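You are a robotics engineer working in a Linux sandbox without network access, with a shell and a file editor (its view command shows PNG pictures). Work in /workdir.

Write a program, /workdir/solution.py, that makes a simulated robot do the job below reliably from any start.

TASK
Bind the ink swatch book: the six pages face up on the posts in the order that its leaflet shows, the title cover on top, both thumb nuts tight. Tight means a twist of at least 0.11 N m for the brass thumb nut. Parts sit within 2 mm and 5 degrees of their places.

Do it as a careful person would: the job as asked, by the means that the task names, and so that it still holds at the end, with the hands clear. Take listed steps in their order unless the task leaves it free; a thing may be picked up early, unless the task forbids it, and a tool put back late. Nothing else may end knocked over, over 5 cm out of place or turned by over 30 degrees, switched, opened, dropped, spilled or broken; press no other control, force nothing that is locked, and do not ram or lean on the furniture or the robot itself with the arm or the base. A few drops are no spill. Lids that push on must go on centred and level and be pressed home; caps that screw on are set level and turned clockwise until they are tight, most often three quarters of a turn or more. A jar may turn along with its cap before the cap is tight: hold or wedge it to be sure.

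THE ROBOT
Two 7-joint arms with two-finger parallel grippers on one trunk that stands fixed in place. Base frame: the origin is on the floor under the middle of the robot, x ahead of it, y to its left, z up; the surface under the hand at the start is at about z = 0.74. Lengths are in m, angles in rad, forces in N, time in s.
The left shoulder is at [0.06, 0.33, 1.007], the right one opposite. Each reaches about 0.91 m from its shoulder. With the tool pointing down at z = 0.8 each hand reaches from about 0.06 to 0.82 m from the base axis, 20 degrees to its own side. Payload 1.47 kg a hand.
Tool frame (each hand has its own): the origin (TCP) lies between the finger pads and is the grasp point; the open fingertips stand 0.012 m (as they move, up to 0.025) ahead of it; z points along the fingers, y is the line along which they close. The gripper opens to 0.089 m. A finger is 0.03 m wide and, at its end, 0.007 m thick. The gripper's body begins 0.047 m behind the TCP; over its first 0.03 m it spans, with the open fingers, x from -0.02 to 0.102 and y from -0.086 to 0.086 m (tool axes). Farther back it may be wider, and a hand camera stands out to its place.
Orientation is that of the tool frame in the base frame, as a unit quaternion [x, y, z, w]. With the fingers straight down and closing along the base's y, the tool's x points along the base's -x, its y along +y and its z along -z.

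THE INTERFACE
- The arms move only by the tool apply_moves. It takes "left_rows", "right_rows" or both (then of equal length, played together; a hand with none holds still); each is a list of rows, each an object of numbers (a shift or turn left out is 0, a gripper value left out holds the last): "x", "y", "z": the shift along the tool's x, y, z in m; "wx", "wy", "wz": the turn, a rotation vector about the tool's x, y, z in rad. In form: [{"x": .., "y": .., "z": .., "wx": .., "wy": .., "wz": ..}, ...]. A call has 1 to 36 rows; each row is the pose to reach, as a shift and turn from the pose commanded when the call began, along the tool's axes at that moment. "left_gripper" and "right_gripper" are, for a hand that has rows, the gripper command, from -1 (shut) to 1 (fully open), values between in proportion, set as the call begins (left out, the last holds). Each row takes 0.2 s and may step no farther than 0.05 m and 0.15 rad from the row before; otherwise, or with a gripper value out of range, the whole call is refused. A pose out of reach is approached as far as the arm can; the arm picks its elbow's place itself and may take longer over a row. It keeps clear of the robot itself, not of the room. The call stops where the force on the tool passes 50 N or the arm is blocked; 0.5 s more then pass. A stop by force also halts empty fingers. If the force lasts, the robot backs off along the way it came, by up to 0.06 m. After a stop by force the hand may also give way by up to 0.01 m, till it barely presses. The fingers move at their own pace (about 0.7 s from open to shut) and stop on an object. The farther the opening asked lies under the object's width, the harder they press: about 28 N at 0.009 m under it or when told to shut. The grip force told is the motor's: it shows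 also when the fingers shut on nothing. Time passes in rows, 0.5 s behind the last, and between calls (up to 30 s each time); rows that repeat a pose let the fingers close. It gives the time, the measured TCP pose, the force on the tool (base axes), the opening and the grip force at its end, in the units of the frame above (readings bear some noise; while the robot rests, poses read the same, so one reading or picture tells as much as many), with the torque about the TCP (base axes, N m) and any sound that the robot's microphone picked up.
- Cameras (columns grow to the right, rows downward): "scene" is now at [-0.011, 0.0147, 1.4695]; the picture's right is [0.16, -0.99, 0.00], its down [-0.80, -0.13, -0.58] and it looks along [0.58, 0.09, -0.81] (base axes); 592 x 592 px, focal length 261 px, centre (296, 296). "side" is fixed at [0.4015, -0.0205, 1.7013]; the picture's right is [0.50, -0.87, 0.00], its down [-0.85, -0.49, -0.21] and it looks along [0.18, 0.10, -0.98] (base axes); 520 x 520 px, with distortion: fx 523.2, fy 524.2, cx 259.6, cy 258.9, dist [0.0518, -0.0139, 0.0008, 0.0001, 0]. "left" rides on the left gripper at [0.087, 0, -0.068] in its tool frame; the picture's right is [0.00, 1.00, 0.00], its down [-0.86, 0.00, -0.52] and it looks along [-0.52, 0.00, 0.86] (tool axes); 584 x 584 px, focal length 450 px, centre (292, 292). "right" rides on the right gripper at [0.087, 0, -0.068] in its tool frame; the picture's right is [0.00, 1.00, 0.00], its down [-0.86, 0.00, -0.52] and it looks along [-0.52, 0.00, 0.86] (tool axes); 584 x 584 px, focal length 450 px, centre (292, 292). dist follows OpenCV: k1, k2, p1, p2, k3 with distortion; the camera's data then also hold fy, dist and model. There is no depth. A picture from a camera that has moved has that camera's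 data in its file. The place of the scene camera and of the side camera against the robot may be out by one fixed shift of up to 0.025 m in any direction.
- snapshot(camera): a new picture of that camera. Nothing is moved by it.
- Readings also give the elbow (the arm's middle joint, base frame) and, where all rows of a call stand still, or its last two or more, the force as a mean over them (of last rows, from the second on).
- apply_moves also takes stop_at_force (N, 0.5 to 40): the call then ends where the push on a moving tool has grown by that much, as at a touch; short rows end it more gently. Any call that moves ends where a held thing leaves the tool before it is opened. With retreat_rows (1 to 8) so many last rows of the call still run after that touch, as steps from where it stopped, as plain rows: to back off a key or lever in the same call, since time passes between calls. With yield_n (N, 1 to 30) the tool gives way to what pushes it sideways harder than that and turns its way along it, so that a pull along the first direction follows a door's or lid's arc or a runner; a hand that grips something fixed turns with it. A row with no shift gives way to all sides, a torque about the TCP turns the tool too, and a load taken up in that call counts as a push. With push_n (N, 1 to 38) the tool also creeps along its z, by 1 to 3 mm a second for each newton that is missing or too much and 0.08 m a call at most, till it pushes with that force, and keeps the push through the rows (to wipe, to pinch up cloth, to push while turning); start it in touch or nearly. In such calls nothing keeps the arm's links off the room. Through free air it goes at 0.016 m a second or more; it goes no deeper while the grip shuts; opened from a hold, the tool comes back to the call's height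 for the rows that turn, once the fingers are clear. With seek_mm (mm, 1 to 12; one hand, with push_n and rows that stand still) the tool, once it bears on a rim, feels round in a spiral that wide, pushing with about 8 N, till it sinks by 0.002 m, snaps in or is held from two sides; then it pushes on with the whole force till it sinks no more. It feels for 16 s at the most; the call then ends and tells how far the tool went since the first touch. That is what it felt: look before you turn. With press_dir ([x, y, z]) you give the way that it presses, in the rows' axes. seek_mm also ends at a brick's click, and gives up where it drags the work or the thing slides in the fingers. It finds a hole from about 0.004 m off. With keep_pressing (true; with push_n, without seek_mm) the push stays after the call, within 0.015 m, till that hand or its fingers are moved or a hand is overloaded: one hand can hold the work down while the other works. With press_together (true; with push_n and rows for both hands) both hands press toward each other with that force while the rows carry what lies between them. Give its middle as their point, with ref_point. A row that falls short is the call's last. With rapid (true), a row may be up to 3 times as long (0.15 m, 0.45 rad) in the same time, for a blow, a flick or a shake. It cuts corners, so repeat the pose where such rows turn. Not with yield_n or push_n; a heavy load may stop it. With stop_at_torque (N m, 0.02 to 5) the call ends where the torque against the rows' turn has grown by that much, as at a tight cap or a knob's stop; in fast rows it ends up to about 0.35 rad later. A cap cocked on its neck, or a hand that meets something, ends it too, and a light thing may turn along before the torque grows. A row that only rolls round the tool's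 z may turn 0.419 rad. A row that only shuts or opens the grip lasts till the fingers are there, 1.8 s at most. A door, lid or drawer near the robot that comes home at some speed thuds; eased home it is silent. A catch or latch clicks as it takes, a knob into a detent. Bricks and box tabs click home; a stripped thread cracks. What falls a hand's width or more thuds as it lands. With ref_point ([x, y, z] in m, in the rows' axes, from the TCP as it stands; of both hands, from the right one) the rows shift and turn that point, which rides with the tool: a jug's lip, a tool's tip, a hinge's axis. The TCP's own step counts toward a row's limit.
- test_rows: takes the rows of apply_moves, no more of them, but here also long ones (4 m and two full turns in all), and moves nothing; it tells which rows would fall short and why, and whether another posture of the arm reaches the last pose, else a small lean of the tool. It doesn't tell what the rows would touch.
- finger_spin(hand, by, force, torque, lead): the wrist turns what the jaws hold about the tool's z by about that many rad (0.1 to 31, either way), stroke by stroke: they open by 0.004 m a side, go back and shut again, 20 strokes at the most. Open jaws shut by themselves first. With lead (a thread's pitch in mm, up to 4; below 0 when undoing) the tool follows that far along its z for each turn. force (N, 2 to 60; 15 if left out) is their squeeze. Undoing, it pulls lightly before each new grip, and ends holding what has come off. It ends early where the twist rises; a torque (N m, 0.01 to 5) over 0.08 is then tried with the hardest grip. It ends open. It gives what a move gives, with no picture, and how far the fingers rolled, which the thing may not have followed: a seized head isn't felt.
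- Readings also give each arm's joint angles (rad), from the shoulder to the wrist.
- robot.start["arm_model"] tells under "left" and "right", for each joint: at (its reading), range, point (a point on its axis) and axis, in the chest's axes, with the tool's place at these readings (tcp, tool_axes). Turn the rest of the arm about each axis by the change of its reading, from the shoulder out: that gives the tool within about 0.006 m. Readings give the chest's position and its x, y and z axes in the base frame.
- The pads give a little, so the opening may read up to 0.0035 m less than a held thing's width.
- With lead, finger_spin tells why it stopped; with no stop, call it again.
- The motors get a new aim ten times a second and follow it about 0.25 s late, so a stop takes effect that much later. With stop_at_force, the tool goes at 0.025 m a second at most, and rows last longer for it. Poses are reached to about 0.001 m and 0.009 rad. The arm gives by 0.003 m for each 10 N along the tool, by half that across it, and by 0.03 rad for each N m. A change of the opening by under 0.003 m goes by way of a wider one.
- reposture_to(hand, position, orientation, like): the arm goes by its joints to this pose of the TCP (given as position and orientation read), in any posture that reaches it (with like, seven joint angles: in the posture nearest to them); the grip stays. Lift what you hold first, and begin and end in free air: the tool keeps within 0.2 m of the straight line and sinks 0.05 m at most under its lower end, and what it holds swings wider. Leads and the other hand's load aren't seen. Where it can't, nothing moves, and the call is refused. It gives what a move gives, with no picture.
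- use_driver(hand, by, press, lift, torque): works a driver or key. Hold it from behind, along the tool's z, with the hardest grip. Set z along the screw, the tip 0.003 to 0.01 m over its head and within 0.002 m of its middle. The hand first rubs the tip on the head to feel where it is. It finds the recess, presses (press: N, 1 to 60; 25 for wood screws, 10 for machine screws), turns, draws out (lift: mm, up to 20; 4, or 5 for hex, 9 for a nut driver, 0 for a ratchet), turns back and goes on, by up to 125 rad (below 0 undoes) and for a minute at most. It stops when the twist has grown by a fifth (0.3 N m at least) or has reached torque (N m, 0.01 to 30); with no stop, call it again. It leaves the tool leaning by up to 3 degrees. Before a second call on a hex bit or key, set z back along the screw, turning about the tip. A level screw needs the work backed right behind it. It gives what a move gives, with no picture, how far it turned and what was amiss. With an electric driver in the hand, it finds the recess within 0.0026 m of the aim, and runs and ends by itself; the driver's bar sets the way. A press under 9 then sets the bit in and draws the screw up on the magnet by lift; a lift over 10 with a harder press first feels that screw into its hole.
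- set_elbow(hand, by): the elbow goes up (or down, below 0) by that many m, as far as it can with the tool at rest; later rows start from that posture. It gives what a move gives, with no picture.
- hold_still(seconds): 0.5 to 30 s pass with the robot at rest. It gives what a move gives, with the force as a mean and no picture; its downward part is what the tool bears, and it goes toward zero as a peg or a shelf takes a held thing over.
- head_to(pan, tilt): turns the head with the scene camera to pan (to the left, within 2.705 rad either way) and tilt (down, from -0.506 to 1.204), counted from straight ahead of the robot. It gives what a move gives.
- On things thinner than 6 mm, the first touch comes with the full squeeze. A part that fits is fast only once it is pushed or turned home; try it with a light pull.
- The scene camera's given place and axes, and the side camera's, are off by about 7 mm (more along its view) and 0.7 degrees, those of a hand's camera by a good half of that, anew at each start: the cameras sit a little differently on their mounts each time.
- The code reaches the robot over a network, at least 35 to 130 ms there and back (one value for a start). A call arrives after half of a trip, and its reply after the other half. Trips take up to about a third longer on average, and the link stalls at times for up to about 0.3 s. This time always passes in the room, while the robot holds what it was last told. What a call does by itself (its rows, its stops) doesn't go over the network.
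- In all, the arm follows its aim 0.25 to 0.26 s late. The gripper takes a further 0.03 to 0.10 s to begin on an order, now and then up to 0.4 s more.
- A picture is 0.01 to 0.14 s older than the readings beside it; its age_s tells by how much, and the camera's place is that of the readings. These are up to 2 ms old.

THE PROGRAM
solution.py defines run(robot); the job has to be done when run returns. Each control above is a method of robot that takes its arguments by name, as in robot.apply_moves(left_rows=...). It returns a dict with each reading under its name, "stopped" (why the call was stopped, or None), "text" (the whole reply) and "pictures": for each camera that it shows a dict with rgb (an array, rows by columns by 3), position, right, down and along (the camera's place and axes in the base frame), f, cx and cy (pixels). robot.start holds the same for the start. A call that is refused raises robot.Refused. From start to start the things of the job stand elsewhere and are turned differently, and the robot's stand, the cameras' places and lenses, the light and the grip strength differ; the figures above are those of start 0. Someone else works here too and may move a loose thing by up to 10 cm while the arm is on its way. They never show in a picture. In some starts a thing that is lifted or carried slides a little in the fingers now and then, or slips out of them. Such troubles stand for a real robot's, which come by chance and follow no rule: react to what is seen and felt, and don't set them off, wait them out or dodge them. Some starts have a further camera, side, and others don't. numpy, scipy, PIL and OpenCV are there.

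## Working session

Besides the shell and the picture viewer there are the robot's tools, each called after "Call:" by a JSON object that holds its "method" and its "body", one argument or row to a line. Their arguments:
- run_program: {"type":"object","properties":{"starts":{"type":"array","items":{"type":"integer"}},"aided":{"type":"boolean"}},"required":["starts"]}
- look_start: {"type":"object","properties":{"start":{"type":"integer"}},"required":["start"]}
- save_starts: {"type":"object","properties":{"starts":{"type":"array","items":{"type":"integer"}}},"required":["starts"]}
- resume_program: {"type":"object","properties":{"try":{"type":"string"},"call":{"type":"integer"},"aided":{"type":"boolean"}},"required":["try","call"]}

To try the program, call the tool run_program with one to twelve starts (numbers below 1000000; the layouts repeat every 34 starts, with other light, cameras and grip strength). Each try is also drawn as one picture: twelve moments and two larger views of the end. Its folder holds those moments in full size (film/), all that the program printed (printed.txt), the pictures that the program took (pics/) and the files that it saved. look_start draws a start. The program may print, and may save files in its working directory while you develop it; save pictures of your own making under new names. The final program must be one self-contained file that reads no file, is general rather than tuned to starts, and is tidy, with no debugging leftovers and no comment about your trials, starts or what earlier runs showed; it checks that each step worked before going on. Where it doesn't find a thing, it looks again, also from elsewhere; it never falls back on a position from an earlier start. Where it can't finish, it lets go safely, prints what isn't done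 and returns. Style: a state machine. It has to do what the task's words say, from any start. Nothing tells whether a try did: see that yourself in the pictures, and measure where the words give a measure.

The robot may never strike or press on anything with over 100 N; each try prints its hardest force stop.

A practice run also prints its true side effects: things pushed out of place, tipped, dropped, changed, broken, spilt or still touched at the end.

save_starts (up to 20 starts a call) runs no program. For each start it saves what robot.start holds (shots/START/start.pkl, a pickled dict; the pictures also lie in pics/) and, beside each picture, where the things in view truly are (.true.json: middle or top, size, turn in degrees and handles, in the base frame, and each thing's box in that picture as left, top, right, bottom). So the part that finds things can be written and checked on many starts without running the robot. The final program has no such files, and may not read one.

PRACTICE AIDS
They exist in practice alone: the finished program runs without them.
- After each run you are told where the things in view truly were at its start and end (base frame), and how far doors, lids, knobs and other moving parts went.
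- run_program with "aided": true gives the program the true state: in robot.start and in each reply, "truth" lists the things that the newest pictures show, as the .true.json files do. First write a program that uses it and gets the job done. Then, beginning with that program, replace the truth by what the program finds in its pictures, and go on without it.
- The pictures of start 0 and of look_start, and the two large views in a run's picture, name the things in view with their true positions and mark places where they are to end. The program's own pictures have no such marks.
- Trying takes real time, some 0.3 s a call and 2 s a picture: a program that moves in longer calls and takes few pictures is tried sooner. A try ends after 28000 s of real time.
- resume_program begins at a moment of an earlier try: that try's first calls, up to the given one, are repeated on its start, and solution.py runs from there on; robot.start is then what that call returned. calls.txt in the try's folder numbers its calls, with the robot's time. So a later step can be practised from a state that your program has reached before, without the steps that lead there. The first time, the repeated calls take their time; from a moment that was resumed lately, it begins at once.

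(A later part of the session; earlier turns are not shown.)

```bash
cd /workdir && cat src/f_plan.py
```

```text
# ---------------------------------------------------------------- the scene
ELBOW_ROOM = BOARD_SIZE[0] / 2 + 0.11      # how far to the side of the board's middle a wrist or an elbow may go


class Scene:
    """Where everything is, as far as it is known."""

    def __init__(self):
        self.cover = None
        self.board = None
        self.leaflet_foot = 0.0
        self.risers = []
        self.sheets = {}                   # the loose ones, by name
        self.bound = []                    # the names of those on the posts
        self.nuts = []                     # the loose ones
        self.on_post = [None, None]        # the nut that sits on each post

    def set_cover(self, cover):
        self.cover = cover
        self.board = level(cover.pose.place([0, BOARD_OFFSET, -COVER_SIZE[2]]), cover.pose.yaw)

    def place_risers(self):
        """Put a riser under each sheet that lies level at a riser's height."""
        top = self.board.p[2] + RISER_SIZE[2]
        self.risers = [level([*sheet.pose.p[:2], top], sheet.pose.yaw) for sheet in self.sheets.values()
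                       if abs(sheet.pose.p[2] - sheet.size[2] - top) < 0.005 and sheet.pose.tilt < 5 * DEG]

    def threaded(self, sheet):
        """Whether the posts go through both holes of a sheet."""
        off = sheet.pose.place(HOLES) - [self.post(0), self.post(1)]
        return np.linalg.norm(off[:, :2], axis=1).max() < 0.0022 and off[:, 2].max() < 0

    def post_under(self, nut):
        """The index of the post that a nut sits on, or None."""
        return next((index for index in (0, 1) if np.linalg.norm((nut.pose.p - self.post(index))[:2]) < 0.006
                     and (self.on_post[index] or slope(nut.axis) < 12 * DEG)), None)

    @property
    def stack(self):
        return sum(sheet_size(name)[2] for name in self.bound)

    @property
    def post_top(self):
        return self.cover.pose.p[2] + POST_HEIGHT

    def post(self, index):
        return self.cover.pose.place(HOLES[index] + UP * POST_HEIGHT)

    def seat(self, name):
        """Where this sheet belongs if it is the next one on the stack."""
        return self.cover.pose.raised(self.stack + sheet_size(name)[2])

    def leaflet(self, lean):
        """A plane through the leaflet's foot, leaning back by that much: x to the right, y up along it."""
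        return self.board @ Pose([0, self.leaflet_foot, -BOARD_SIZE[2]], turn([math.pi / 2 - lean, 0, 0]))

    def solids(self):
        """Everything that stands on the table: its owner, the middle of its top, its length and its width."""
        yield "board", self.board, BOARD_SIZE
        yield "leaflet", self.leaflet(LEAFLET_LEAN - 5 * DEG) @ Pose([0, 0.17, 0]), (1.0, 0.34)
        yield "nest", self.cover.pose, np.add(COVER_SIZE, 2 * NEST_WALL)
        yield "stack", self.cover.pose.raised(self.stack), sheet_size(self.bound[-1]) if self.bound else COVER_SIZE
        for riser in self.risers:
            yield "riser", riser, RISER_SIZE
        for sheet in self.sheets.values():
            yield sheet.name, sheet.pose, sheet.size
        for index, nut in enumerate(self.on_post):
            yield index, level(self.post(index)), (2 * POST_RADIUS,) * 2
            if nut:
                yield index, level(nut.pose.p + UP * NUT_DISC / 2), (2 * NUT_RADIUS,) * 2
        for nut in self.nuts:
            yield nut, level(nut.pose.p + UP * NUT_RADIUS), (2.2 * NUT_RADIUS,) * 2

    def heights(self, points, without=None):
        """How far each point is above what lies under it."""
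        heights = points[..., 2] - self.board.p[2] + BOARD_SIZE[2]
        for owner, top, size in self.solids():
            if owner != without:
                local = top.local(points)
                over = (np.abs(local[..., 0]) < size[0] / 2 + 0.001) & (np.abs(local[..., 1]) < size[1] / 2 + 0.001)
                heights = np.where(over, np.minimum(heights, local[..., 2]), heights)
        return heights

    def room(self, pose, openings, without=None):
        """How far a hand could sink from this pose before it meets something; its body keeps a margin."""
        fingers = np.vstack([finger_points(opening) for opening in openings])
        heights = self.heights(pose.place(np.vstack([fingers, BODY_POINTS])), without)
        return min(heights[:len(fingers)].min(), heights[len(fingers):].min() - 0.006)

    def effort(self, hand, pose):
        """How hard it is for the arm to take this pose: infinite if it can't, or if it would stick out past the work."""
        wrist = self.board.local(pose.p - hand.kinematics.wrist_back * pose.R[:, 2])
        joints = hand.kinematics.solve(pose) if abs(wrist[0]) < ELBOW_ROOM else None
        if joints is None:
            return math.inf
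        shoulder, elbow = np.abs(self.board.local(hand.kinematics.forward(joints)[1][[0, 3]])[:, 0])
        lean_back = max(0.0, -joints[1])
        if elbow + 0.2 * lean_back > max(shoulder, ELBOW_ROOM):
            return math.inf
        other = hand.other.parking
        if min(np.linalg.norm((point - other.p)[:2]) for point in (pose.p, self.board.place(wrist))) < 0.22:
            return math.inf
        return hand.kinematics.strain(joints) + 2 * lean_back

    def free_spots(self, radius):
        """Level places with nothing else within the radius."""
        spots = self.board.place(grid(np.arange(-0.3, 0.301, 0.03), np.arange(-0.26, 0.1, 0.02), [0]))
        around = np.vstack([np.zeros(3), *(radius * part * ring(16) for part in (0.35, 0.7, 1))])
        heights = self.heights(spots[:, None] + around)
        flat = np.ptp(heights, axis=1) < 0.0005
        return spots[flat] - np.outer(heights[flat, 0], UP)


# ---------------------------------------------------------------- choosing grasps
GRIP_DEPTH = 0.0065                        # how far the fingertips reach below a sheet where there is room
FINGER_GAP = 0.0012                        # the least room left under the fingertips
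SPIN_DEPTH = 0.0048                        # how far they reach below the middle of a nut that they turn
STROKE = 2.1                               # how far they turn it with one grip
TRAVEL_GAP = 0.012
NUT_OPENING = 2 * NUT_RADIUS + 0.010
Grasp = collections.namedtuple("Grasp", "hand pose width opening touch then")


def cheapest(options, assess):
    """Of (cost, ...) options the result with the least cost in all; assess gives an option's further cost and result."""
    best, result = math.inf, None
    for cost, *option in sorted(options, key=lambda option: option[0]):
        if cost >= best:
            break
        further, outcome = assess(*option)
        if cost + further < best:
            best, result = cost + further, outcome
    return result


def pad_middle(pitch, height, opening):
    """The middle of the line in which a level plane, this high over the finger's lowest point, cuts its pad."""
    tip, x = tip_reach(opening), np.linspace(-FINGER_WIDTH / 2, FINGER_WIDTH / 2, 31)
    z = tip + (FINGER_WIDTH / 2 * abs(math.sin(pitch)) - x * math.sin(pitch) - height) / math.cos(pitch)
    return np.array([x[z <= tip].mean(), 0, z[z <= tip].mean()])


def threading_pose(scene, hand, name, grip, width):
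    """The tool pose in which to let go of a sheet held as grip (its pose in the tool frame), and its cost."""
    best = math.inf, None
    for lean in (0, -4, 4, -8, 8):
        hinge = Pose(HOLES.mean(axis=0))
        pose = scene.seat(name) @ hinge @ Pose(np.zeros(3), turn([lean * DEG, 0, 0])) @ hinge.inverse() @ grip.inverse()
        lift = max(0.0008 + 0.045 * abs(math.sin(lean * DEG)), FINGER_GAP - scene.room(pose, (width, width + 0.012)))
        if POST_HEIGHT - scene.stack - lift > 0.003:
            cost = scene.effort(hand, pose.raised(lift)) + 0.25 * abs(lean)
            best = min(best, (cost, pose.raised(lift)), key=lambda item: item[0])
        if best[0] < 1:
            break
    return best


def plan_sheet_grasp(scene, sheet, hands, failed, daring, near=None):
    """A grasp across the sheet from which it can go onto the posts, or else at least be moved (then is None).

    Only a daring grasp takes a steep sheet with no room under its low edge, or takes a sheet by its very end.
    """
    pose = sheet.pose if sheet.pose.tilt > 2.5 * DEG else level(sheet.pose.p, sheet.pose.yaw)
    sag = abs(pose.R[2, 1])
    steep = sag > 0.17 and not daring
    unrolled = swing(pose.R[:, 1], unit(np.cross(UP, pose.R[:, 0]))) @ pose.R
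    frames = [pose] + [Pose(pose.p - UP * sag * sheet.size[1] / 2, unrolled)] * int(sag > 0.04 and not steep)
    skews = (0, -8, 8) + (-16, 16, -22, 22) * int(not steep)
    shifts = (0, -0.012, 0.012, -0.024, 0.024, -0.034, 0.034) + (-0.043, 0.043) * daring

    def assess(hand, frame, side, pitch, skew, shift, play):
        R = downward(side + skew, pitch)
        if near and np.linalg.norm(turn_vector(near.R.T @ frame.R @ R)) > 0.1:
            return math.inf, None
        width = sheet.size[1] * (frame.R[:, 1] @ pose.R[:, 1])
        opening = width / math.cos(skew) + FINGER_WIDTH * abs(math.tan(skew)) + 2 * play
        middle = pad_middle(pitch, GRIP_DEPTH + sheet.size[2] / 2, width)
        tool = frame @ Pose(np.array([shift, 0, -sheet.size[2] / 2]) - R @ middle, R)
        room = scene.room(tool, (width, opening), sheet.name)
        depth = GRIP_DEPTH + min(0, room - FINGER_GAP)
        touch = depth < 0.0008
        if depth < (0.0015 if steep else -0.002):
            return math.inf, None
        tool = tool.raised(-room if touch else GRIP_DEPTH - depth)
        cost = scene.effort(hand, tool) + 1 - depth / GRIP_DEPTH + touch * (0.7 + 3 * abs(pitch))
        if cost == math.inf:
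            return cost, None
        cost += sum(np.linalg.norm(tool.p - other.p) < 0.012 for other in failed)
        further, then = max((threading_pose(scene, hand, sheet.name, tool.inverse() @ pose @ level([0, 0, 0], squared), width)
                             for squared in {0.0, skew}), key=lambda item: item[0])
        return cost + min(further, 4), Grasp(hand, tool, width, opening, touch, then)

    options = [(0.012 * abs(pitch) * (1 + (pitch > 0)) + 0.1 * abs(skew) + 14 * abs(shift) + 0.3 * (play < 0.005),
                hand, frame, side, pitch * DEG, skew * DEG, shift, play)
               for hand, frame, side, pitch, skew, shift, play in itertools.product(
                   hands, frames, (0, math.pi), (0, -10, -20, -30, -40, 10, 20), skews, shifts, (0.006, 0.003))]
    return cheapest(options, assess)


def plan_slide(scene, sheet, hands):
    """A hand, the pose in which its shut fingers touch a sheet's middle, and the shift that drags the sheet
    to a level place with room for a grasp; None if there is none."""
    x, y, thickness = np.array(sheet.size) * [0.5, 0.5, 1]
    shifts = ring(16)[:, None] * np.arange(0.005, 0.111, 0.005)[:, None]

    def patch(x, y, pose=level(sheet.pose.p, sheet.pose.yaw)):
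        return pose.place(grid(np.linspace(-x, x, 25), np.linspace(-y, y, 14), [-thickness]))

    def ground(points):
        return points[:, 2] - scene.heights(shifts[:, :, None] + points, sheet.name)

    underside = patch(x, y, sheet.pose)
    below = ground(underside)
    leading = (np.abs(sheet.pose.local(shifts[:, :1, None] + underside))[..., :2] > [x + 0.001, y + 0.001]).any(axis=-1)
    ahead = np.where(leading, below, -math.inf).max(axis=2)
    steps = np.maximum(ahead - np.minimum.accumulate(ahead, axis=1), (below - underside[:, 2]).max(axis=2) - 0.002)
    needed = np.vstack([patch(x + 0.002, y + 0.002), patch(0.6 * FINGER_WIDTH, y + 0.018)])
    bumps = ground(needed).max(axis=2) - ground(patch(0.02, 0.006)).min(axis=2)
    costs = 300 * np.maximum.accumulate(steps, axis=1) + 150 * bumps + 5 * np.linalg.norm(shifts, axis=2)
    downhill = sheet.pose.R[:, 2] * [1, 1, 0]
    along = math.atan2(downhill[0], -downhill[1]) if sheet.pose.tilt > 5 * DEG else sheet.pose.yaw
    spot = sheet.pose.p + unit(downhill) * min(FINGER_THICKNESS, 0.05 * sheet.pose.tilt)

    def assess(hand, R, shift):
        pose = Pose(spot - R[:, 2] * tip_reach(0), R)
        if min(scene.room(pose.shifted(part * shift), (0.0,), sheet.name) for part in np.linspace(0, 1, 9)) < 0:
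            return math.inf, None
        return max(scene.effort(hand, pose), scene.effort(hand, pose.shifted(shift))), (hand, pose, shift)

    best = np.argsort(costs, axis=None)[:40]
    return cheapest([(cost + 0.1 * rank + abs(pitch) / 20, hand, downward(along + side, pitch * DEG), shift)
                     for (cost, shift), (rank, hand), side, pitch in itertools.product(
                         zip(costs.ravel()[best], shifts.reshape(-1, 3)[best]), enumerate(hands), (0, math.pi), (0, -10, -20))], assess)


def nut_height(tilt):
    """How high the middle of a nut's disc is when it touches a level surface at this tilt."""
    down, out = math.cos(tilt), math.sin(tilt)
    return max(NUT_FOOT * down + NUT_SOLIDS[1][0] * out, NUT_DISC / 2 * abs(down) + NUT_RADIUS * out)


def upright_pitch(axis):
    """The tool's pitch at which this axis, given in the tool frame, points up."""
    return math.atan2(-axis[0], -axis[2])


def nut_on_post_pose(scene, hand, index, grip, room=FINGER_GAP):
    """The tool pose that has a nut held as grip upright on a post's tip, and its cost."""
    pitch = upright_pitch(grip.R[:, 2])
    best = math.inf, None
    for yaw in np.arange(0, 360, 15) * DEG:
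        R = downward(yaw, pitch)
        R = swing(R @ grip.R[:, 2], UP) @ R
        pose = Pose(scene.post(index) + UP * NUT_FOOT - R @ grip.p, R)
        if scene.room(pose.raised(-NUT_SLIDE), (2 * NUT_RADIUS, NUT_OPENING), index) > room:
            cost = scene.effort(hand, pose) + 0.08 * np.linalg.norm(turn_vector(hand.pose.R.T @ R))
            best = min(best, (cost, pose), key=lambda item: item[0])
    return best


def nut_rest_pose(scene, hand, grip, pitch):
    """The tool pose of that pitch that sets a nut held as grip down on a free spot, and its cost."""
    def assess(spot, R):
        pose = Pose(spot + UP * nut_height(slope(R @ grip.R[:, 2])) - R @ grip.p, R)
        lack = 0.0005 - scene.room(pose, (2 * NUT_RADIUS, NUT_OPENING))
        if lack > 0.002:
            return math.inf, None
        pose = pose.raised(max(lack, 0))
        cost = scene.effort(hand, pose)
        return cost, (cost, pose)

    easy = hand.kinematics.shoulder[:2] * [1, 0.5] + [0.46, 0]
    spots = sorted(scene.free_spots(0.04), key=lambda spot: np.linalg.norm(spot[:2] - easy))[:60:5]
    options = [(2 * np.linalg.norm(spot[:2] - easy), spot, downward(yaw * DEG, pitch))
               for spot in spots for yaw in range(0, 360, 30)]
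    return cheapest(options, assess) or (math.inf, None)


def plan_nut_grasp(scene, nut, hands, index, failed=(), near=None):
    """A grasp on the rim. If the nut can't go onto the post from it, then is the pitch at which to set it down:
    near enough to upright to settle so, or else on its rim."""
    tilt = slope(nut.axis)
    axis = UP if tilt < 9 * DEG else -UP if tilt > 171 * DEG else nut.axis
    yaws = np.arange(0, 360, 15) * DEG if abs(axis[2]) == 1 else math.atan2(axis[1], axis[0]) + np.array([0, math.pi])
    tip = tip_reach(2 * NUT_RADIUS)
    rests, posts = {}, {}

    def outcomes(held, x, depth):
        """The ways to go on with the nut's axis as held, by their costs: None for the post, or a pitch."""
        upright = upright_pitch(held)

        def hang(pitch):
            return FINGER_WIDTH / 2 * abs(math.sin(pitch)) - x * math.sin(pitch) + depth * math.cos(pitch)
        if -50 * DEG < upright < 22 * DEG and hang(upright) < NUT_FOOT + 0.003:
            yield 0.5 * abs(upright), None
        for pitch in np.arange(-70, 31, 5) * DEG:
            left = slope(downward(0, pitch) @ held)
            if hang(pitch) < nut_height(left) - 0.0005:
                if left < 27 * DEG:
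                    yield 2 + 0.5 * abs(pitch) + 2 * left, pitch
                elif tilt > 115 * DEG and 55 * DEG < left < 106 * DEG:
                    yield 2 + 0.5 * abs(pitch) + 3 * max(0, left - math.pi / 2), pitch

    def assess(hand, R, point, then):
        tool = Pose(nut.pose.p - R @ point, R)
        if scene.room(tool, (2 * NUT_RADIUS, NUT_OPENING), nut) < 0.0009:
            return math.inf, None
        cost = scene.effort(hand, tool) + 0.05 * np.linalg.norm(turn_vector(hand.pose.R.T @ R))
        if cost == math.inf:
            return cost, None
        cost += 0.5 * sum(np.linalg.norm(turn_vector(other.R.T @ R)) < 0.4 for other in failed)
        grip = Pose(point, R.T @ upright_along(axis))
        key = hand, round(math.atan2(grip.R[0, 2], grip.R[2, 2]), 2) if then is None else then
        if then is None and key not in posts:
            posts[key] = nut_on_post_pose(scene, hand, index, grip)[0]
        if then is not None and key not in rests:
            rests[key] = nut_rest_pose(scene, hand, grip, then)[0]
        return cost + (posts if then is None else rests)[key], Grasp(hand, tool, 2 * NUT_RADIUS, NUT_OPENING, False, then)

    options, ways = [], {}
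    for yaw, pitch in itertools.product(yaws, np.arange(-70, 31, 5) * DEG):
        R = downward(yaw, pitch)
        if near and np.linalg.norm(turn_vector(near.R.T @ R)) > 0.15:
            continue
        held = R.T @ axis
        key = round(math.atan2(held[0], held[2]), 2)
        if key not in ways:
            ways[key] = []
            for x, depth in itertools.product((0, -4, 4, -7, 7, -10, 10, -12, 12, -13), (1.5, 2, 3, 4, 5, 6, 8)):
                point = np.array([x / 1000, 0, tip - depth / 1000])
                line = point + np.outer(np.linspace(-0.005, 0.005, 11), held)
                inset = np.minimum(FINGER_WIDTH / 2 - np.abs(line[:, 0]), tip - line[:, 2])
                hold = np.clip(inset / 0.002 + 0.5, 0, 1).mean()
                onward = sorted(outcomes(held, x / 1000, depth / 1000), key=lambda way: way[0])
                ways[key] += [(cost + 3 * (1 - hold) + 0.01 * abs(x) + 0.08 * max(0, abs(x) - 8) + 0.1 * max(0, 4 - depth), point, then)
                              for cost, then in onward[:2] if hold > 0.6]
        options += [(cost + 0.5 * abs(pitch), hand, R, point, then) for cost, point, then in ways[key] for hand in hands]
    return cheapest(options, assess)


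def round_nut(middle, R, angle=0.0):
    """The tool pose with these axes, swung about the vertical by the angle, that has the fingers round an upright nut."""
    depth = SPIN_DEPTH - FINGER_WIDTH / 2 * abs(R[2, 0])
    R = turn(UP * angle) @ R
    return Pose(middle - R[:, 2] * (tip_reach(2 * NUT_RADIUS) - depth), R)


def plan_turning(scene, hands, middle):
    """A hand and its axes in the middle of a stroke that turns a nut: upright if an arm gets there so. Else None."""
    def assess(hand, lean):
        R = downward(hand.kinematics.azimuth(Pose(middle, downward(0))) + math.pi, -lean)
        return max(scene.effort(hand, round_nut(middle, R, angle)) for angle in (-STROKE / 2, 0, STROKE / 2)), (hand, R)

    return cheapest([(0.5 * rank + (lean > 0) + 0.05 * lean, hand, lean * DEG)
                     for (rank, hand), lean in itertools.product(enumerate(hands), (0, 6, 9, 12, 15))], assess)


def sheet_rest_pose(scene, hand, name, grip, width):
    """The tool pose in which to lay a sheet held as grip on an empty riser, or else on a free spot; None if there is none."""
    size = sheet_size(name)
    underside = grid(np.linspace(-0.55, 0.55, 9) * size[0], np.linspace(-0.55, 0.55, 5) * size[1], [-size[2]])

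    def assess(place):
        pose = place @ grip.inverse()
        if scene.heights(place.place(underside)).min() < -0.001:
            return math.inf, None
        lift = max(0.001, FINGER_GAP - scene.room(pose, (width, width + 0.012)))
        return scene.effort(hand, pose.raised(lift)) + 100 * lift, pose.raised(lift)

    places = [(0, riser) for riser in scene.risers] + [(1, level(spot, scene.board.yaw)) for spot in scene.free_spots(0.065)[::3]]
    return cheapest([(cost + 2 * np.linalg.norm(place.p - scene.cover.pose.p), place @ level(UP * size[2], yaw))
                     for cost, place in places for yaw in (0, math.pi)], assess)


def viewpoint(scene, hands, target, distance, yaw, pitch):
    """A hand and a tool pose, near this yaw and pitch, whose camera looks at the target; None if there is none."""
    def assess(hand, pose):
        if scene.room(pose, (MAX_OPENING, hand.opening)) < 0.012:
            return math.inf, None
        return scene.effort(hand, pose), (hand, pose)

    return cheapest([(0.6 * rank + 0.02 * abs(more_yaw) + 0.03 * abs(more_pitch) + 0.03 * abs(roll), hand,
                      aim(target, distance, downward(yaw + more_yaw * DEG, pitch + more_pitch * DEG, roll * DEG)))
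                     for (rank, hand), more_yaw, more_pitch, roll in itertools.product(
                         enumerate(hands), (0, 20, -20, 40, -40), (0, -15, 15, -30), (0, 15, -15, 30, -30))], assess)


def route(scene, hand, goal, openings, load):
    """Corners of a way to the goal that passes over everything, also with a load (points in the tool frame)."""
    start = hand.pose
    if np.linalg.norm(goal.p[:2] - start.p[:2]) < 0.008 and np.linalg.norm(turn_vector(start.R.T @ goal.R)) < 0.1:
        return [goal]
    points = np.vstack([finger_points(opening) for opening in openings] + [BODY_POINTS, load])
    hang = max(-(points @ pose.R[2]).min() for pose in [start] + hand.between(start, goal, 1.0))
    height = scene.post_top + NUT_FOOT * any(scene.on_post) + TRAVEL_GAP + hang
    best = -math.inf, None
    for back, higher in itertools.product((0, 0.05, 0.1, 0.15), (0, 0.04)):
        corners = [Pose([*pose.p[:2], max(pose.p[2], height + higher)], pose.R) for pose in (start, goal)]
        if back:
            corners[1:1] = [corner.shifted(-back * scene.board.R[:, 1]) for corner in corners]
        poses = [pose for a, b in zip(corners, corners[1:]) for pose in hand.between(a, b, 0.03)]
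        room = min(scene.heights(pose.place(points)).min() for pose in poses)
        best = max(best, (room, corners), key=lambda item: item[0])
        if room > 0.8 * TRAVEL_GAP:
            break
    corners = best[1] + [goal]
    return [b for a, b in zip([start] + corners, corners) if gap(a, b) > 0.002] or [goal]
```

```bash
cd /workdir && cat src/g_work.py; sed -n 1,270p src/h_binder.py
```

```text
# ---------------------------------------------------------------- getting about and looking
OVERVIEW_SPOTS = ((0.6, 0.2), (0.6, -0.2), (0.6, 0.0), (0.72, 0.3), (0.72, -0.3), (0.5, 0.3), (0.5, -0.3), (0.5, 0.0))
CALIBRATION_VIEWS = ((90, 0, 0), (90, -28, 2), (180, -15, 1), (270, 0, 2), (270, -28, 0))       # yaw, pitch, which page
NO_LOAD = np.zeros((0, 3))


def overview_pose(x, y):
    """The tool pose for a picture of this spot from high above, with the wrist well ahead of the shoulder."""
    return aim(np.array([x, y, TABLE_GUESS]), 0.47, downward(math.pi, np.interp(x, [0.5, 0.6, 0.72], [-8, -18, -33]) * DEG))


class Worker:
    """Takes the hands about over the table and keeps the scene up to date from their pictures."""

    def __init__(self, robot):
        self.rig = Rig(robot)
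        self.scene = Scene()
        self.hand = self.rig.hands[0]

    @property
    def hands(self):
        return [self.hand, self.hand.other]

    def go(self, goal, opening=None, load=NO_LOAD):
        """Take the working hand to a pose."""
        openings = (round(self.hand.opening, 3), round(self.hand.opening if opening is None else opening, 3))
        corners = route(self.scene, self.hand, goal, openings, load) if self.scene.cover else [goal]
        if opening is not None and len(corners) > 1 and self.hand.pose.p[2] < corners[0].p[2] - 0.01:
            self.hand.travel(corners.pop(0))
        self.hand.travel(*corners, opening=opening)

    def park(self, hand):
        if gap(hand.pose, hand.parking) > 0.02:
            self.hand = hand
            self.go(hand.parking)

    def use(self, hand):
        """Make this hand the working one, with the other out of its way."""
        self.park(hand.other)
        self.hand = hand

    def look_at(self, target, distance, yaw, pitch=0.0, hands=None):
        """A picture of a place, from about that yaw and pitch of the tool; None if no hand gets there."""
        found = viewpoint(self.scene, hands or self.hands, target, distance, yaw, pitch)
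        if found is None:
            return None
        self.use(found[0])
        self.go(found[1], MAX_OPENING)
        return self.hand.look()

    def looks_at(self, target, distance, angles, hands=None):
        """Pictures of a place, taken one by one as they are asked for; angles are yaws and pitches in degrees."""
        for yaw, pitch in angles:
            view = self.look_at(target, distance, yaw * DEG, pitch * DEG, hands)
            if view:
                yield view

    def overviews(self, near=None):
        """Pictures from high over the table, taken one by one as they are asked for."""
        for x, y in sorted(OVERVIEW_SPOTS, key=lambda spot: 0 if near is None else np.linalg.norm(near[:2] - spot) + abs(spot[0] - 0.6)):
            hand, pose = min(self.hands, key=lambda hand: abs(hand.parking.p[1] - y)), overview_pose(x, y)
            if gap(hand.pose, pose) < 0.01:
                yield hand.look()
            elif self.scene.cover is None or self.scene.effort(hand, pose) < math.inf:
                self.use(hand)
                self.go(pose, MAX_OPENING)
                yield hand.look()

    def sheets_in(self, view):
        z = self.scene.board.p[2] + RISER_SIZE[2] if self.scene.cover else TABLE_GUESS + BOARD_SIZE[2] + RISER_SIZE[2]
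        middle = view.on_level(view.centre, z)
        sheets = find_sheets(view, level(middle), 1.6 * np.linalg.norm(middle - view.camera.p))
        return {name: sheet for name, sheet in sheets.items() if name not in self.scene.bound and abs(sheet.pose.p[2] - z) < 0.045}

    def note_nuts(self, view):
        """Add to the scene what looks like a loose nut in a picture from above."""
        scene = self.scene
        for spot in brass_spots(view, scene.board.p[2] + NUT_DISC / 2):
            known = [nut.pose.p for nut in scene.nuts] + [view.on_level(view.pixels(scene.post(k)), spot[2]) for k in (0, 1)]
            x, y, _ = scene.board.local(spot)
            if y < scene.leaflet_foot and abs(x) < BOARD_SIZE[0] / 2 + 0.2 and min(np.linalg.norm((spot - p)[:2]) for p in known) > 0.02:
                scene.nuts.append(Nut(Pose(spot)))

    def calibrate(self):
        """Fit the working hand's camera mount to pictures of the pages nearest to it. Returns them, or None."""
        hand = self.hand
        pages = sorted((sheet for sheet in self.scene.sheets.values() if sheet.name != TITLE),
                       key=lambda sheet: -sheet.pose.p[1] * hand.side)[:3]
        pages.sort(key=lambda sheet: sheet.pose.p[1])
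        views = [view for yaw, pitch, k in CALIBRATION_VIEWS
                 for view in self.looks_at(pages[k % len(pages)].pose.p, 0.22, [(yaw, pitch)], [hand])]
        sheets, matches = {}, []
        for view in reversed(views):
            for name, seen in self.sheets_in(view).items():
                sheet = sheets.setdefault(name, Sheet(name, seen.pose))
                if gap(seen.pose, sheet.pose) < 0.025:
                    matches.append(Match(seen, view, 2))
                    matches[-1].part = sheet
        if len({match.view for match in matches}) < 4:
            return None
        before, parts = hand.mount_error, list(sheets.values())
        adjust(parts, matches, (40, 20, 10, 5, 3, 2, 1), hand)
        for part in parts:
            if part.pose.tilt < 3 * DEG:
                part.anchor, part.slack = level(part.pose.p, part.pose.yaw), np.array(ON_A_LEVEL)
        for reach in (3, 2, 2):
            matches = [Match(match.part, match.view, reach) for match in matches]
            adjust(parts, matches, (reach, 0.5 * reach, 0.3 * reach), hand)
        if np.median([part.support for part in parts]) < 0.8 or gap(hand.mount_error, Pose(np.zeros(3))) > 0.02:
            hand.mount_error = before
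            return None
        return sheets

    def measure_cover(self, guess, slack):
        """The back cover and its posts as close pictures of the working hand show them near a guessed pose, or None."""
        scene, views = self.scene, []
        away = 180 + 90 * self.hand.side
        for view in self.looks_at(guess.raised(scene.stack).p, 0.19, [(away, 0), (180, -5), (-away, 0), (away, -25)], [self.hand]):
            views.append(view)
            if len(views) > 1:
                first = None if scene.stack else find_cover(views[0], guess, 0.2) or find_cover(view, guess, 0.2)
                cover = PostCover(first.pose if first else guess, slack, scene.stack, [nut is None for nut in scene.on_post])
                fit([cover], views, (5, 3, 2, 2))
                if cover.support > 0.65:
                    return cover
        return None

    def measure_loose_nut(self, near):
        """The nut near a place, with its pose settled on what it lies on where it is flat; None if there is none."""
        views, nut = [], None
        for view in self.looks_at(near, 0.17, [(60, 0), (180, 0), (300, 0), (120, -25), (240, -25)]):
            spots = brass_spots(view, near[2])
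            if not views and not any(np.linalg.norm(spot - near) < 0.03 for spot in spots):
                return None
            views.append(view)
            nut = measure_nut(views, near) if len(views) > 2 else None
            if nut:
                break
        if nut and abs(nut.axis[2]) > math.cos(9 * DEG):
            up = UP * np.sign(nut.axis[2])
            excess = self.scene.heights(nut.pose.p) - nut_height(slope(up))
            nut.pose = Pose(nut.pose.p - UP * excess * (abs(excess) < 0.0015), upright_along(up))
        return nut

    def nut_on_post(self, index, views):
        """The nut that these pictures show on a post, at whatever height, or None."""
        tip = self.scene.post(index)
        lowest = self.scene.stack - POST_HEIGHT + NUT_FOOT
        nut = best_nut([Pose(tip + UP * z) for z in np.arange(lowest, NUT_FOOT + 0.001, 0.002)], views,
                       (0.0006, 0.0006, 0.02, 0.01, 0.01, 0.01), Pose(tip))
        return nut if nut.support > 0.45 else None


# ---------------------------------------------------------------- the job
State = enum.Enum("State", "STAND_BY SURVEY READ_LEAFLET CALIBRATE_HAND CHOOSE "
                           "FIND_SHEET PICK_SHEET SLIDE_SHEET THREAD_SHEET LAY_SHEET_DOWN CHECK_SHEET PRESS_SHEET "
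                           "FIND_NUT PICK_NUT LAY_NUT_DOWN SET_NUT SPIN_NUT TIGHTEN INSPECT RECOVER GIVE_UP CLEAR")
MOST_TRIES = 14                            # of one state for one part
HOVER = 0.035
TOUCH = 3.5                                # N, the push at which a careful move ends
THREADING_ASIDE = np.vstack([np.zeros((3, 3)), 0.0009 * ring(4), 0.0017 * ring(4)])     # where to aim after misses
SQUEEZE = 0.012                            # how much less than a thing's width the fingers are told to close to


class Binder(Worker):
    """The state machine. Each state is the method of its name, and returns the state that follows."""

    def __init__(self, robot):
        super().__init__(robot)
        self.order = None                  # the names of the sheets, from the bottom up
        self.calibrated = []
        self.seated = [False, False]       # for each post, whether its nut has been run down
        self.tight = [False, False]
        self.job = None                    # the name of the sheet, or the index of the post, that is being worked on
        self.nut = None                    # the loose nut that is meant for that post
        self.grip = None                   # the pose of the held thing in the tool frame
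        self.width = None
        self.rest_pitch = None             # the tool's pitch at which the held nut is to be laid down
        self.posts_seen_by = None
        self.failed = []                   # tool poses of grasps that did not hold
        self.misses = 0                    # how often the sheet has met the posts' tips
        self.slides = 0                    # how often it has been dragged since it was last held
        self.tries = collections.Counter()
        self.trouble = None

    def run(self):
        state = State.STAND_BY
        while state:
            state = self.step(state)

    def step(self, state):
        self.tries[state, self.job] += 1
        if self.tries[state, self.job] > MOST_TRIES * (3 if state in (State.CHOOSE, State.RECOVER) else 1):
            self.trouble = f"{state.name} was tried too often" + (f" (last: {self.trouble})" if self.trouble else "")
            state = State.GIVE_UP
        try:
            return getattr(self, state.name.lower())()
        except Exception as trouble:       # a Trouble, a refused call or a failed fit: the hand is made safe alike
            self.trouble = trouble
            return {State.GIVE_UP: State.CLEAR, State.CLEAR: None}.get(state, State.RECOVER)

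    # ------------------------------------------------------------ getting to know the table
    def stand_by(self):
        for hand, spot in zip(self.rig.hands, OVERVIEW_SPOTS):
            hand.reposture(overview_pose(*spot))
        return State.SURVEY

    def survey(self):
        scene, views, covers = self.scene, [], []
        for view in self.overviews():
            views.append(view)
            sheets = self.sheets_in(view)
            scene.sheets.update(sheets)
            if sheets:
                covers += filter(None, [find_cover(view, level(view.on_level(view.centre, cover_level(sheets))), 0.75)])
            if len(views) > 1 and covers and len(scene.sheets) > len(INKS):
                break
        if not covers or len(scene.sheets) < 3:
            raise Trouble("the kit is not to be seen")
        scene.set_cover(max(covers, key=lambda cover: cover.support))
        scene.leaflet_foot = leaflet_foot(views, scene.board)
        for hand in self.hands:
            hand.parking.p[1] = scene.board.p[1] + hand.side * (BOARD_SIZE[0] / 2 + 0.05)
        for view in views:
            self.note_nuts(view)
        return State.CHOOSE

    def read_leaflet(self):
        plane = self.scene.leaflet(LEAFLET_LEAN) @ Pose([0, 0.18, 0])
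        for yaw, hand in itertools.product((30, 50, 15), self.hands):
            pose = aim(plane.place([0, 0.045, 0]), 0.58, downward(hand.side * yaw * DEG, 15 * DEG, hand.side * 30 * DEG))
            if self.scene.effort(hand, pose) < math.inf:
                self.use(hand)
                self.go(pose, MAX_OPENING)
                inks = read_leaflet(hand.look(), plane)
                if inks:
                    self.order = inks + [TITLE]
                    return State.CHOOSE
        raise Trouble("the leaflet can't be read")

    def calibrate_hand(self):
        scene = self.scene
        self.use(next(hand for hand in self.hands if hand not in self.calibrated))
        sheets = self.calibrate()
        cover = sheets and self.measure_cover(level([*scene.cover.pose.p[:2], cover_level(sheets)], scene.cover.pose.yaw), ON_A_LEVEL)
        if not cover:
            raise Trouble("the camera can't be calibrated")
        shift = scene.cover.pose.p - cover.pose.p if self.calibrated else np.zeros(3)
        if not self.calibrated:
            scene.set_cover(cover)
        self.hand.shift_frame(shift)
        for name, sheet in sheets.items():
            scene.sheets[name] = Sheet(name, sheet.pose.shifted(shift))
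        self.calibrated.append(self.hand)
        scene.place_risers()
        return State.CHOOSE

    def choose(self):
        scene, self.failed, self.misses, self.slides = self.scene, [], 0, 0
        if self.order is None:
            return State.READ_LEAFLET
        if len(self.calibrated) < len(self.hands):
            return State.CALIBRATE_HAND
        if len(scene.bound) < len(self.order):
            self.job = self.order[len(scene.bound)]
            return State.PICK_SHEET if self.job in scene.sheets else State.FIND_SHEET
        if not all(self.seated):
            self.job = self.seated.index(False)
            return State.SPIN_NUT if scene.on_post[self.job] else State.FIND_NUT
        if not all(self.tight):
            self.job = self.tight.index(False)
            return State.TIGHTEN
        return State.INSPECT

    # ------------------------------------------------------------ the sheets
    def find_sheet(self):
        scene = self.scene
        last = scene.sheets.pop(self.job, None)
        near = (last or scene.cover).pose.p
        angles = [(180, -25), (90, -25), (270, -25)]
        for view in itertools.chain(self.looks_at(near, 0.27, angles[:1]), self.looks_at(near, 0.22, angles[1:]), self.overviews(near)):
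            scene.sheets.update(self.sheets_in(view))
            if self.job in scene.sheets:
                return State.CHECK_SHEET if scene.threaded(scene.sheets[self.job]) else State.PICK_SHEET
        raise Trouble(f"the {self.job} sheet is not to be seen")

    def pick_sheet(self):
        scene, name = self.scene, self.job
        daring = self.slides > 2
        grasp = plan_sheet_grasp(scene, scene.sheets[name], self.hands, self.failed, daring)
        if grasp is None or len(self.failed) > 1 + self.slides:
            self.trouble = f"the {name} sheet can't be grasped where it lies"
            return State.SLIDE_SHEET if self.tries[State.FIND_SHEET, name] else State.FIND_SHEET
        self.use(grasp.hand)
        hand = self.hand
        self.go(grasp.pose.raised(HOVER), grasp.opening)
        view = hand.look()
        sheet = refit_sheet(name, scene.sheets[name].pose, [view])
        if sheet is None or sheet.read_name(view) not in (name, None):
            return State.FIND_SHEET
        scene.sheets[name] = sheet
        first, grasp = grasp, plan_sheet_grasp(scene, sheet, [hand], self.failed, daring, grasp.pose)
        if grasp is None or gap(grasp.pose, first.pose) > 0.02:
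            return State.PICK_SHEET
        if not self.close_on(grasp):
            return State.FIND_SHEET
        self.grip = hand.pose.inverse() @ scene.sheets.pop(name).pose
        self.failed.append(grasp.pose)
        hand.travel(hand.pose.raised(0.03))
        self.see_held_sheet()
        self.failed, self.slides = [], 0
        return State.THREAD_SHEET

    def slide_sheet(self):
        """Drag a sheet that has fallen badly to a better place, with the shut fingers pressed on its face."""
        self.slides += 1
        plan = plan_slide(self.scene, self.scene.sheets[self.job], self.hands)
        if plan is None:
            return State.FIND_SHEET
        hand, pose, shift = plan
        self.use(hand)
        self.go(pose.raised(0.02), 0.0)
        hand.lower(pose.raised(-0.002), TOUCH, 0.008)
        for _ in range(2):
            if hand.play([hand.pose.shifted(part * shift / 2) for part in np.linspace(0, 1, 30)[1:]],
                         push_n=3, press_dir=(-hand.pose.R[2]).tolist()):
                break
        hand.travel(hand.pose.raised(HOVER))
        return State.FIND_SHEET

    def close_on(self, grasp):
        """Go down to a grasp and close the fingers. Returns whether they hold a thing of the right width."""
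        hand = self.hand
        hand.travel(grasp.pose.raised(HOVER / 2), opening=grasp.opening if abs(grasp.opening - hand.opening) > 0.003 else None)
        hand.lower(grasp.pose.raised(-0.003 * grasp.touch), TOUCH, 0.008)
        if hand.pose.p[2] < grasp.pose.p[2] + 0.004:
            hand.set_opening(grasp.width - SQUEEZE)
            if hand.holds(grasp.width):
                self.width = grasp.width
                return True
            hand.set_opening(grasp.opening)
        self.failed.append(grasp.pose)
        hand.travel(hand.pose.raised(HOVER))
        return False

    def see_held_sheet(self):
        """Take a picture and bring the grip up to date. Returns the sheet's pose."""
        view = self.hand.look()
        guesses = [view.tool @ self.grip @ level([x, 0, 0], yaw) for x in (0, -0.01, 0.01) for yaw in (0, -0.2, 0.2, -0.35, 0.35)]
        fits = (refit_sheet(self.job, guess, [view]) for guess in guesses)
        sheet = next(filter(None, fits), None) if self.hand.holds(self.width) else None
        if sheet is None:
            raise Trouble(f"the {self.job} sheet is not seen in the hand")
        self.grip = view.tool.inverse() @ sheet.pose
        return sheet.pose

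    def sheet_load(self):
        x, y, z = sheet_size(self.job)
        return self.grip.place(grid(np.linspace(-x / 2, x / 2, 5), [-y / 2, y / 2], [-z]))

    def thread_sheet(self):
        scene, hand, name = self.scene, self.hand, self.job
        holes = HOLES - UP * sheet_size(name)[2]
        posts = np.array([scene.post(0), scene.post(1)])
        aside = THREADING_ASIDE[self.misses % len(THREADING_ASIDE)]
        for over in (TRAVEL_GAP, 0.003, 0.003, 0.003, 0.003):
            seat = threading_pose(scene, hand, name, self.grip, self.width)[1]
            if seat is None:
                return State.LAY_SHEET_DOWN
            above = seat.raised(scene.post_top + over - (seat @ self.grip).place(holes)[:, 2].min())
            self.go(above.shifted(aside), load=self.sheet_load())
            miss = self.see_held_sheet().place(holes) - posts - aside
            if over < TRAVEL_GAP and np.linalg.norm(miss[:, :2], axis=1).max() < 0.0008:
                break
        seat = threading_pose(scene, hand, name, self.grip, self.width)[1] or seat
        stopped = hand.lower(seat.shifted(aside), TOUCH, 0.02)
        if not hand.holds(self.width):
            raise Trouble(stopped)
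        if stopped and (hand.pose @ self.grip).place(holes)[:, 2].max() > scene.post_top - 0.003:
            self.misses += 1
            hand.travel(hand.pose.raised(TRAVEL_GAP))
            self.see_held_sheet()
            return State.THREAD_SHEET
        self.let_go()
        return State.CHECK_SHEET

    def let_go(self):
        """Open the fingers, note where the held thing now is, and rise."""
        hand = self.hand
        self.note_held_thing()
        hand.set_opening(self.width + SQUEEZE)
        hand.travel(hand.pose.raised(HOVER))

    def note_held_thing(self):
        """Hand the held thing back to the scene, at the place under the hand."""
        pose, self.grip = self.hand.pose @ self.grip, None
        if self.job in self.order:
            self.scene.sheets[self.job] = Sheet(self.job, pose.raised(sheet_size(self.job)[2] - self.scene.heights(pose.p)))
        else:
            self.nut = Nut(pose.raised(NUT_FOOT - self.scene.heights(pose.p)))
            self.scene.nuts.append(self.nut)

    def lay_sheet_down(self):
        pose = sheet_rest_pose(self.scene, self.hand, self.job, self.grip, self.width)
        if pose is None:
            pose = self.hand.pose.raised(-self.scene.heights(self.hand.pose.place(self.sheet_load())).min())
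        self.go(pose.raised(0.015), load=self.sheet_load())
        self.hand.lower(pose, TOUCH)
        self.let_go()
        return State.FIND_SHEET

    def check_sheet(self):
        scene, name = self.scene, self.job
        seat = scene.seat(name)
        here = [self.hand.look()] if np.linalg.norm(self.hand.pose.p - seat.p) < 0.09 else []
        for view in itertools.chain(here, self.looks_at(seat.p, 0.17, [(90, -10), (270, -10)])):
            sheet = refit_sheet(name, seat, [view])
            if sheet and sheet.support > CLEARLY_SEEN and sheet.read_name(view) in (name, None):
                break
        else:
            return State.FIND_SHEET
```

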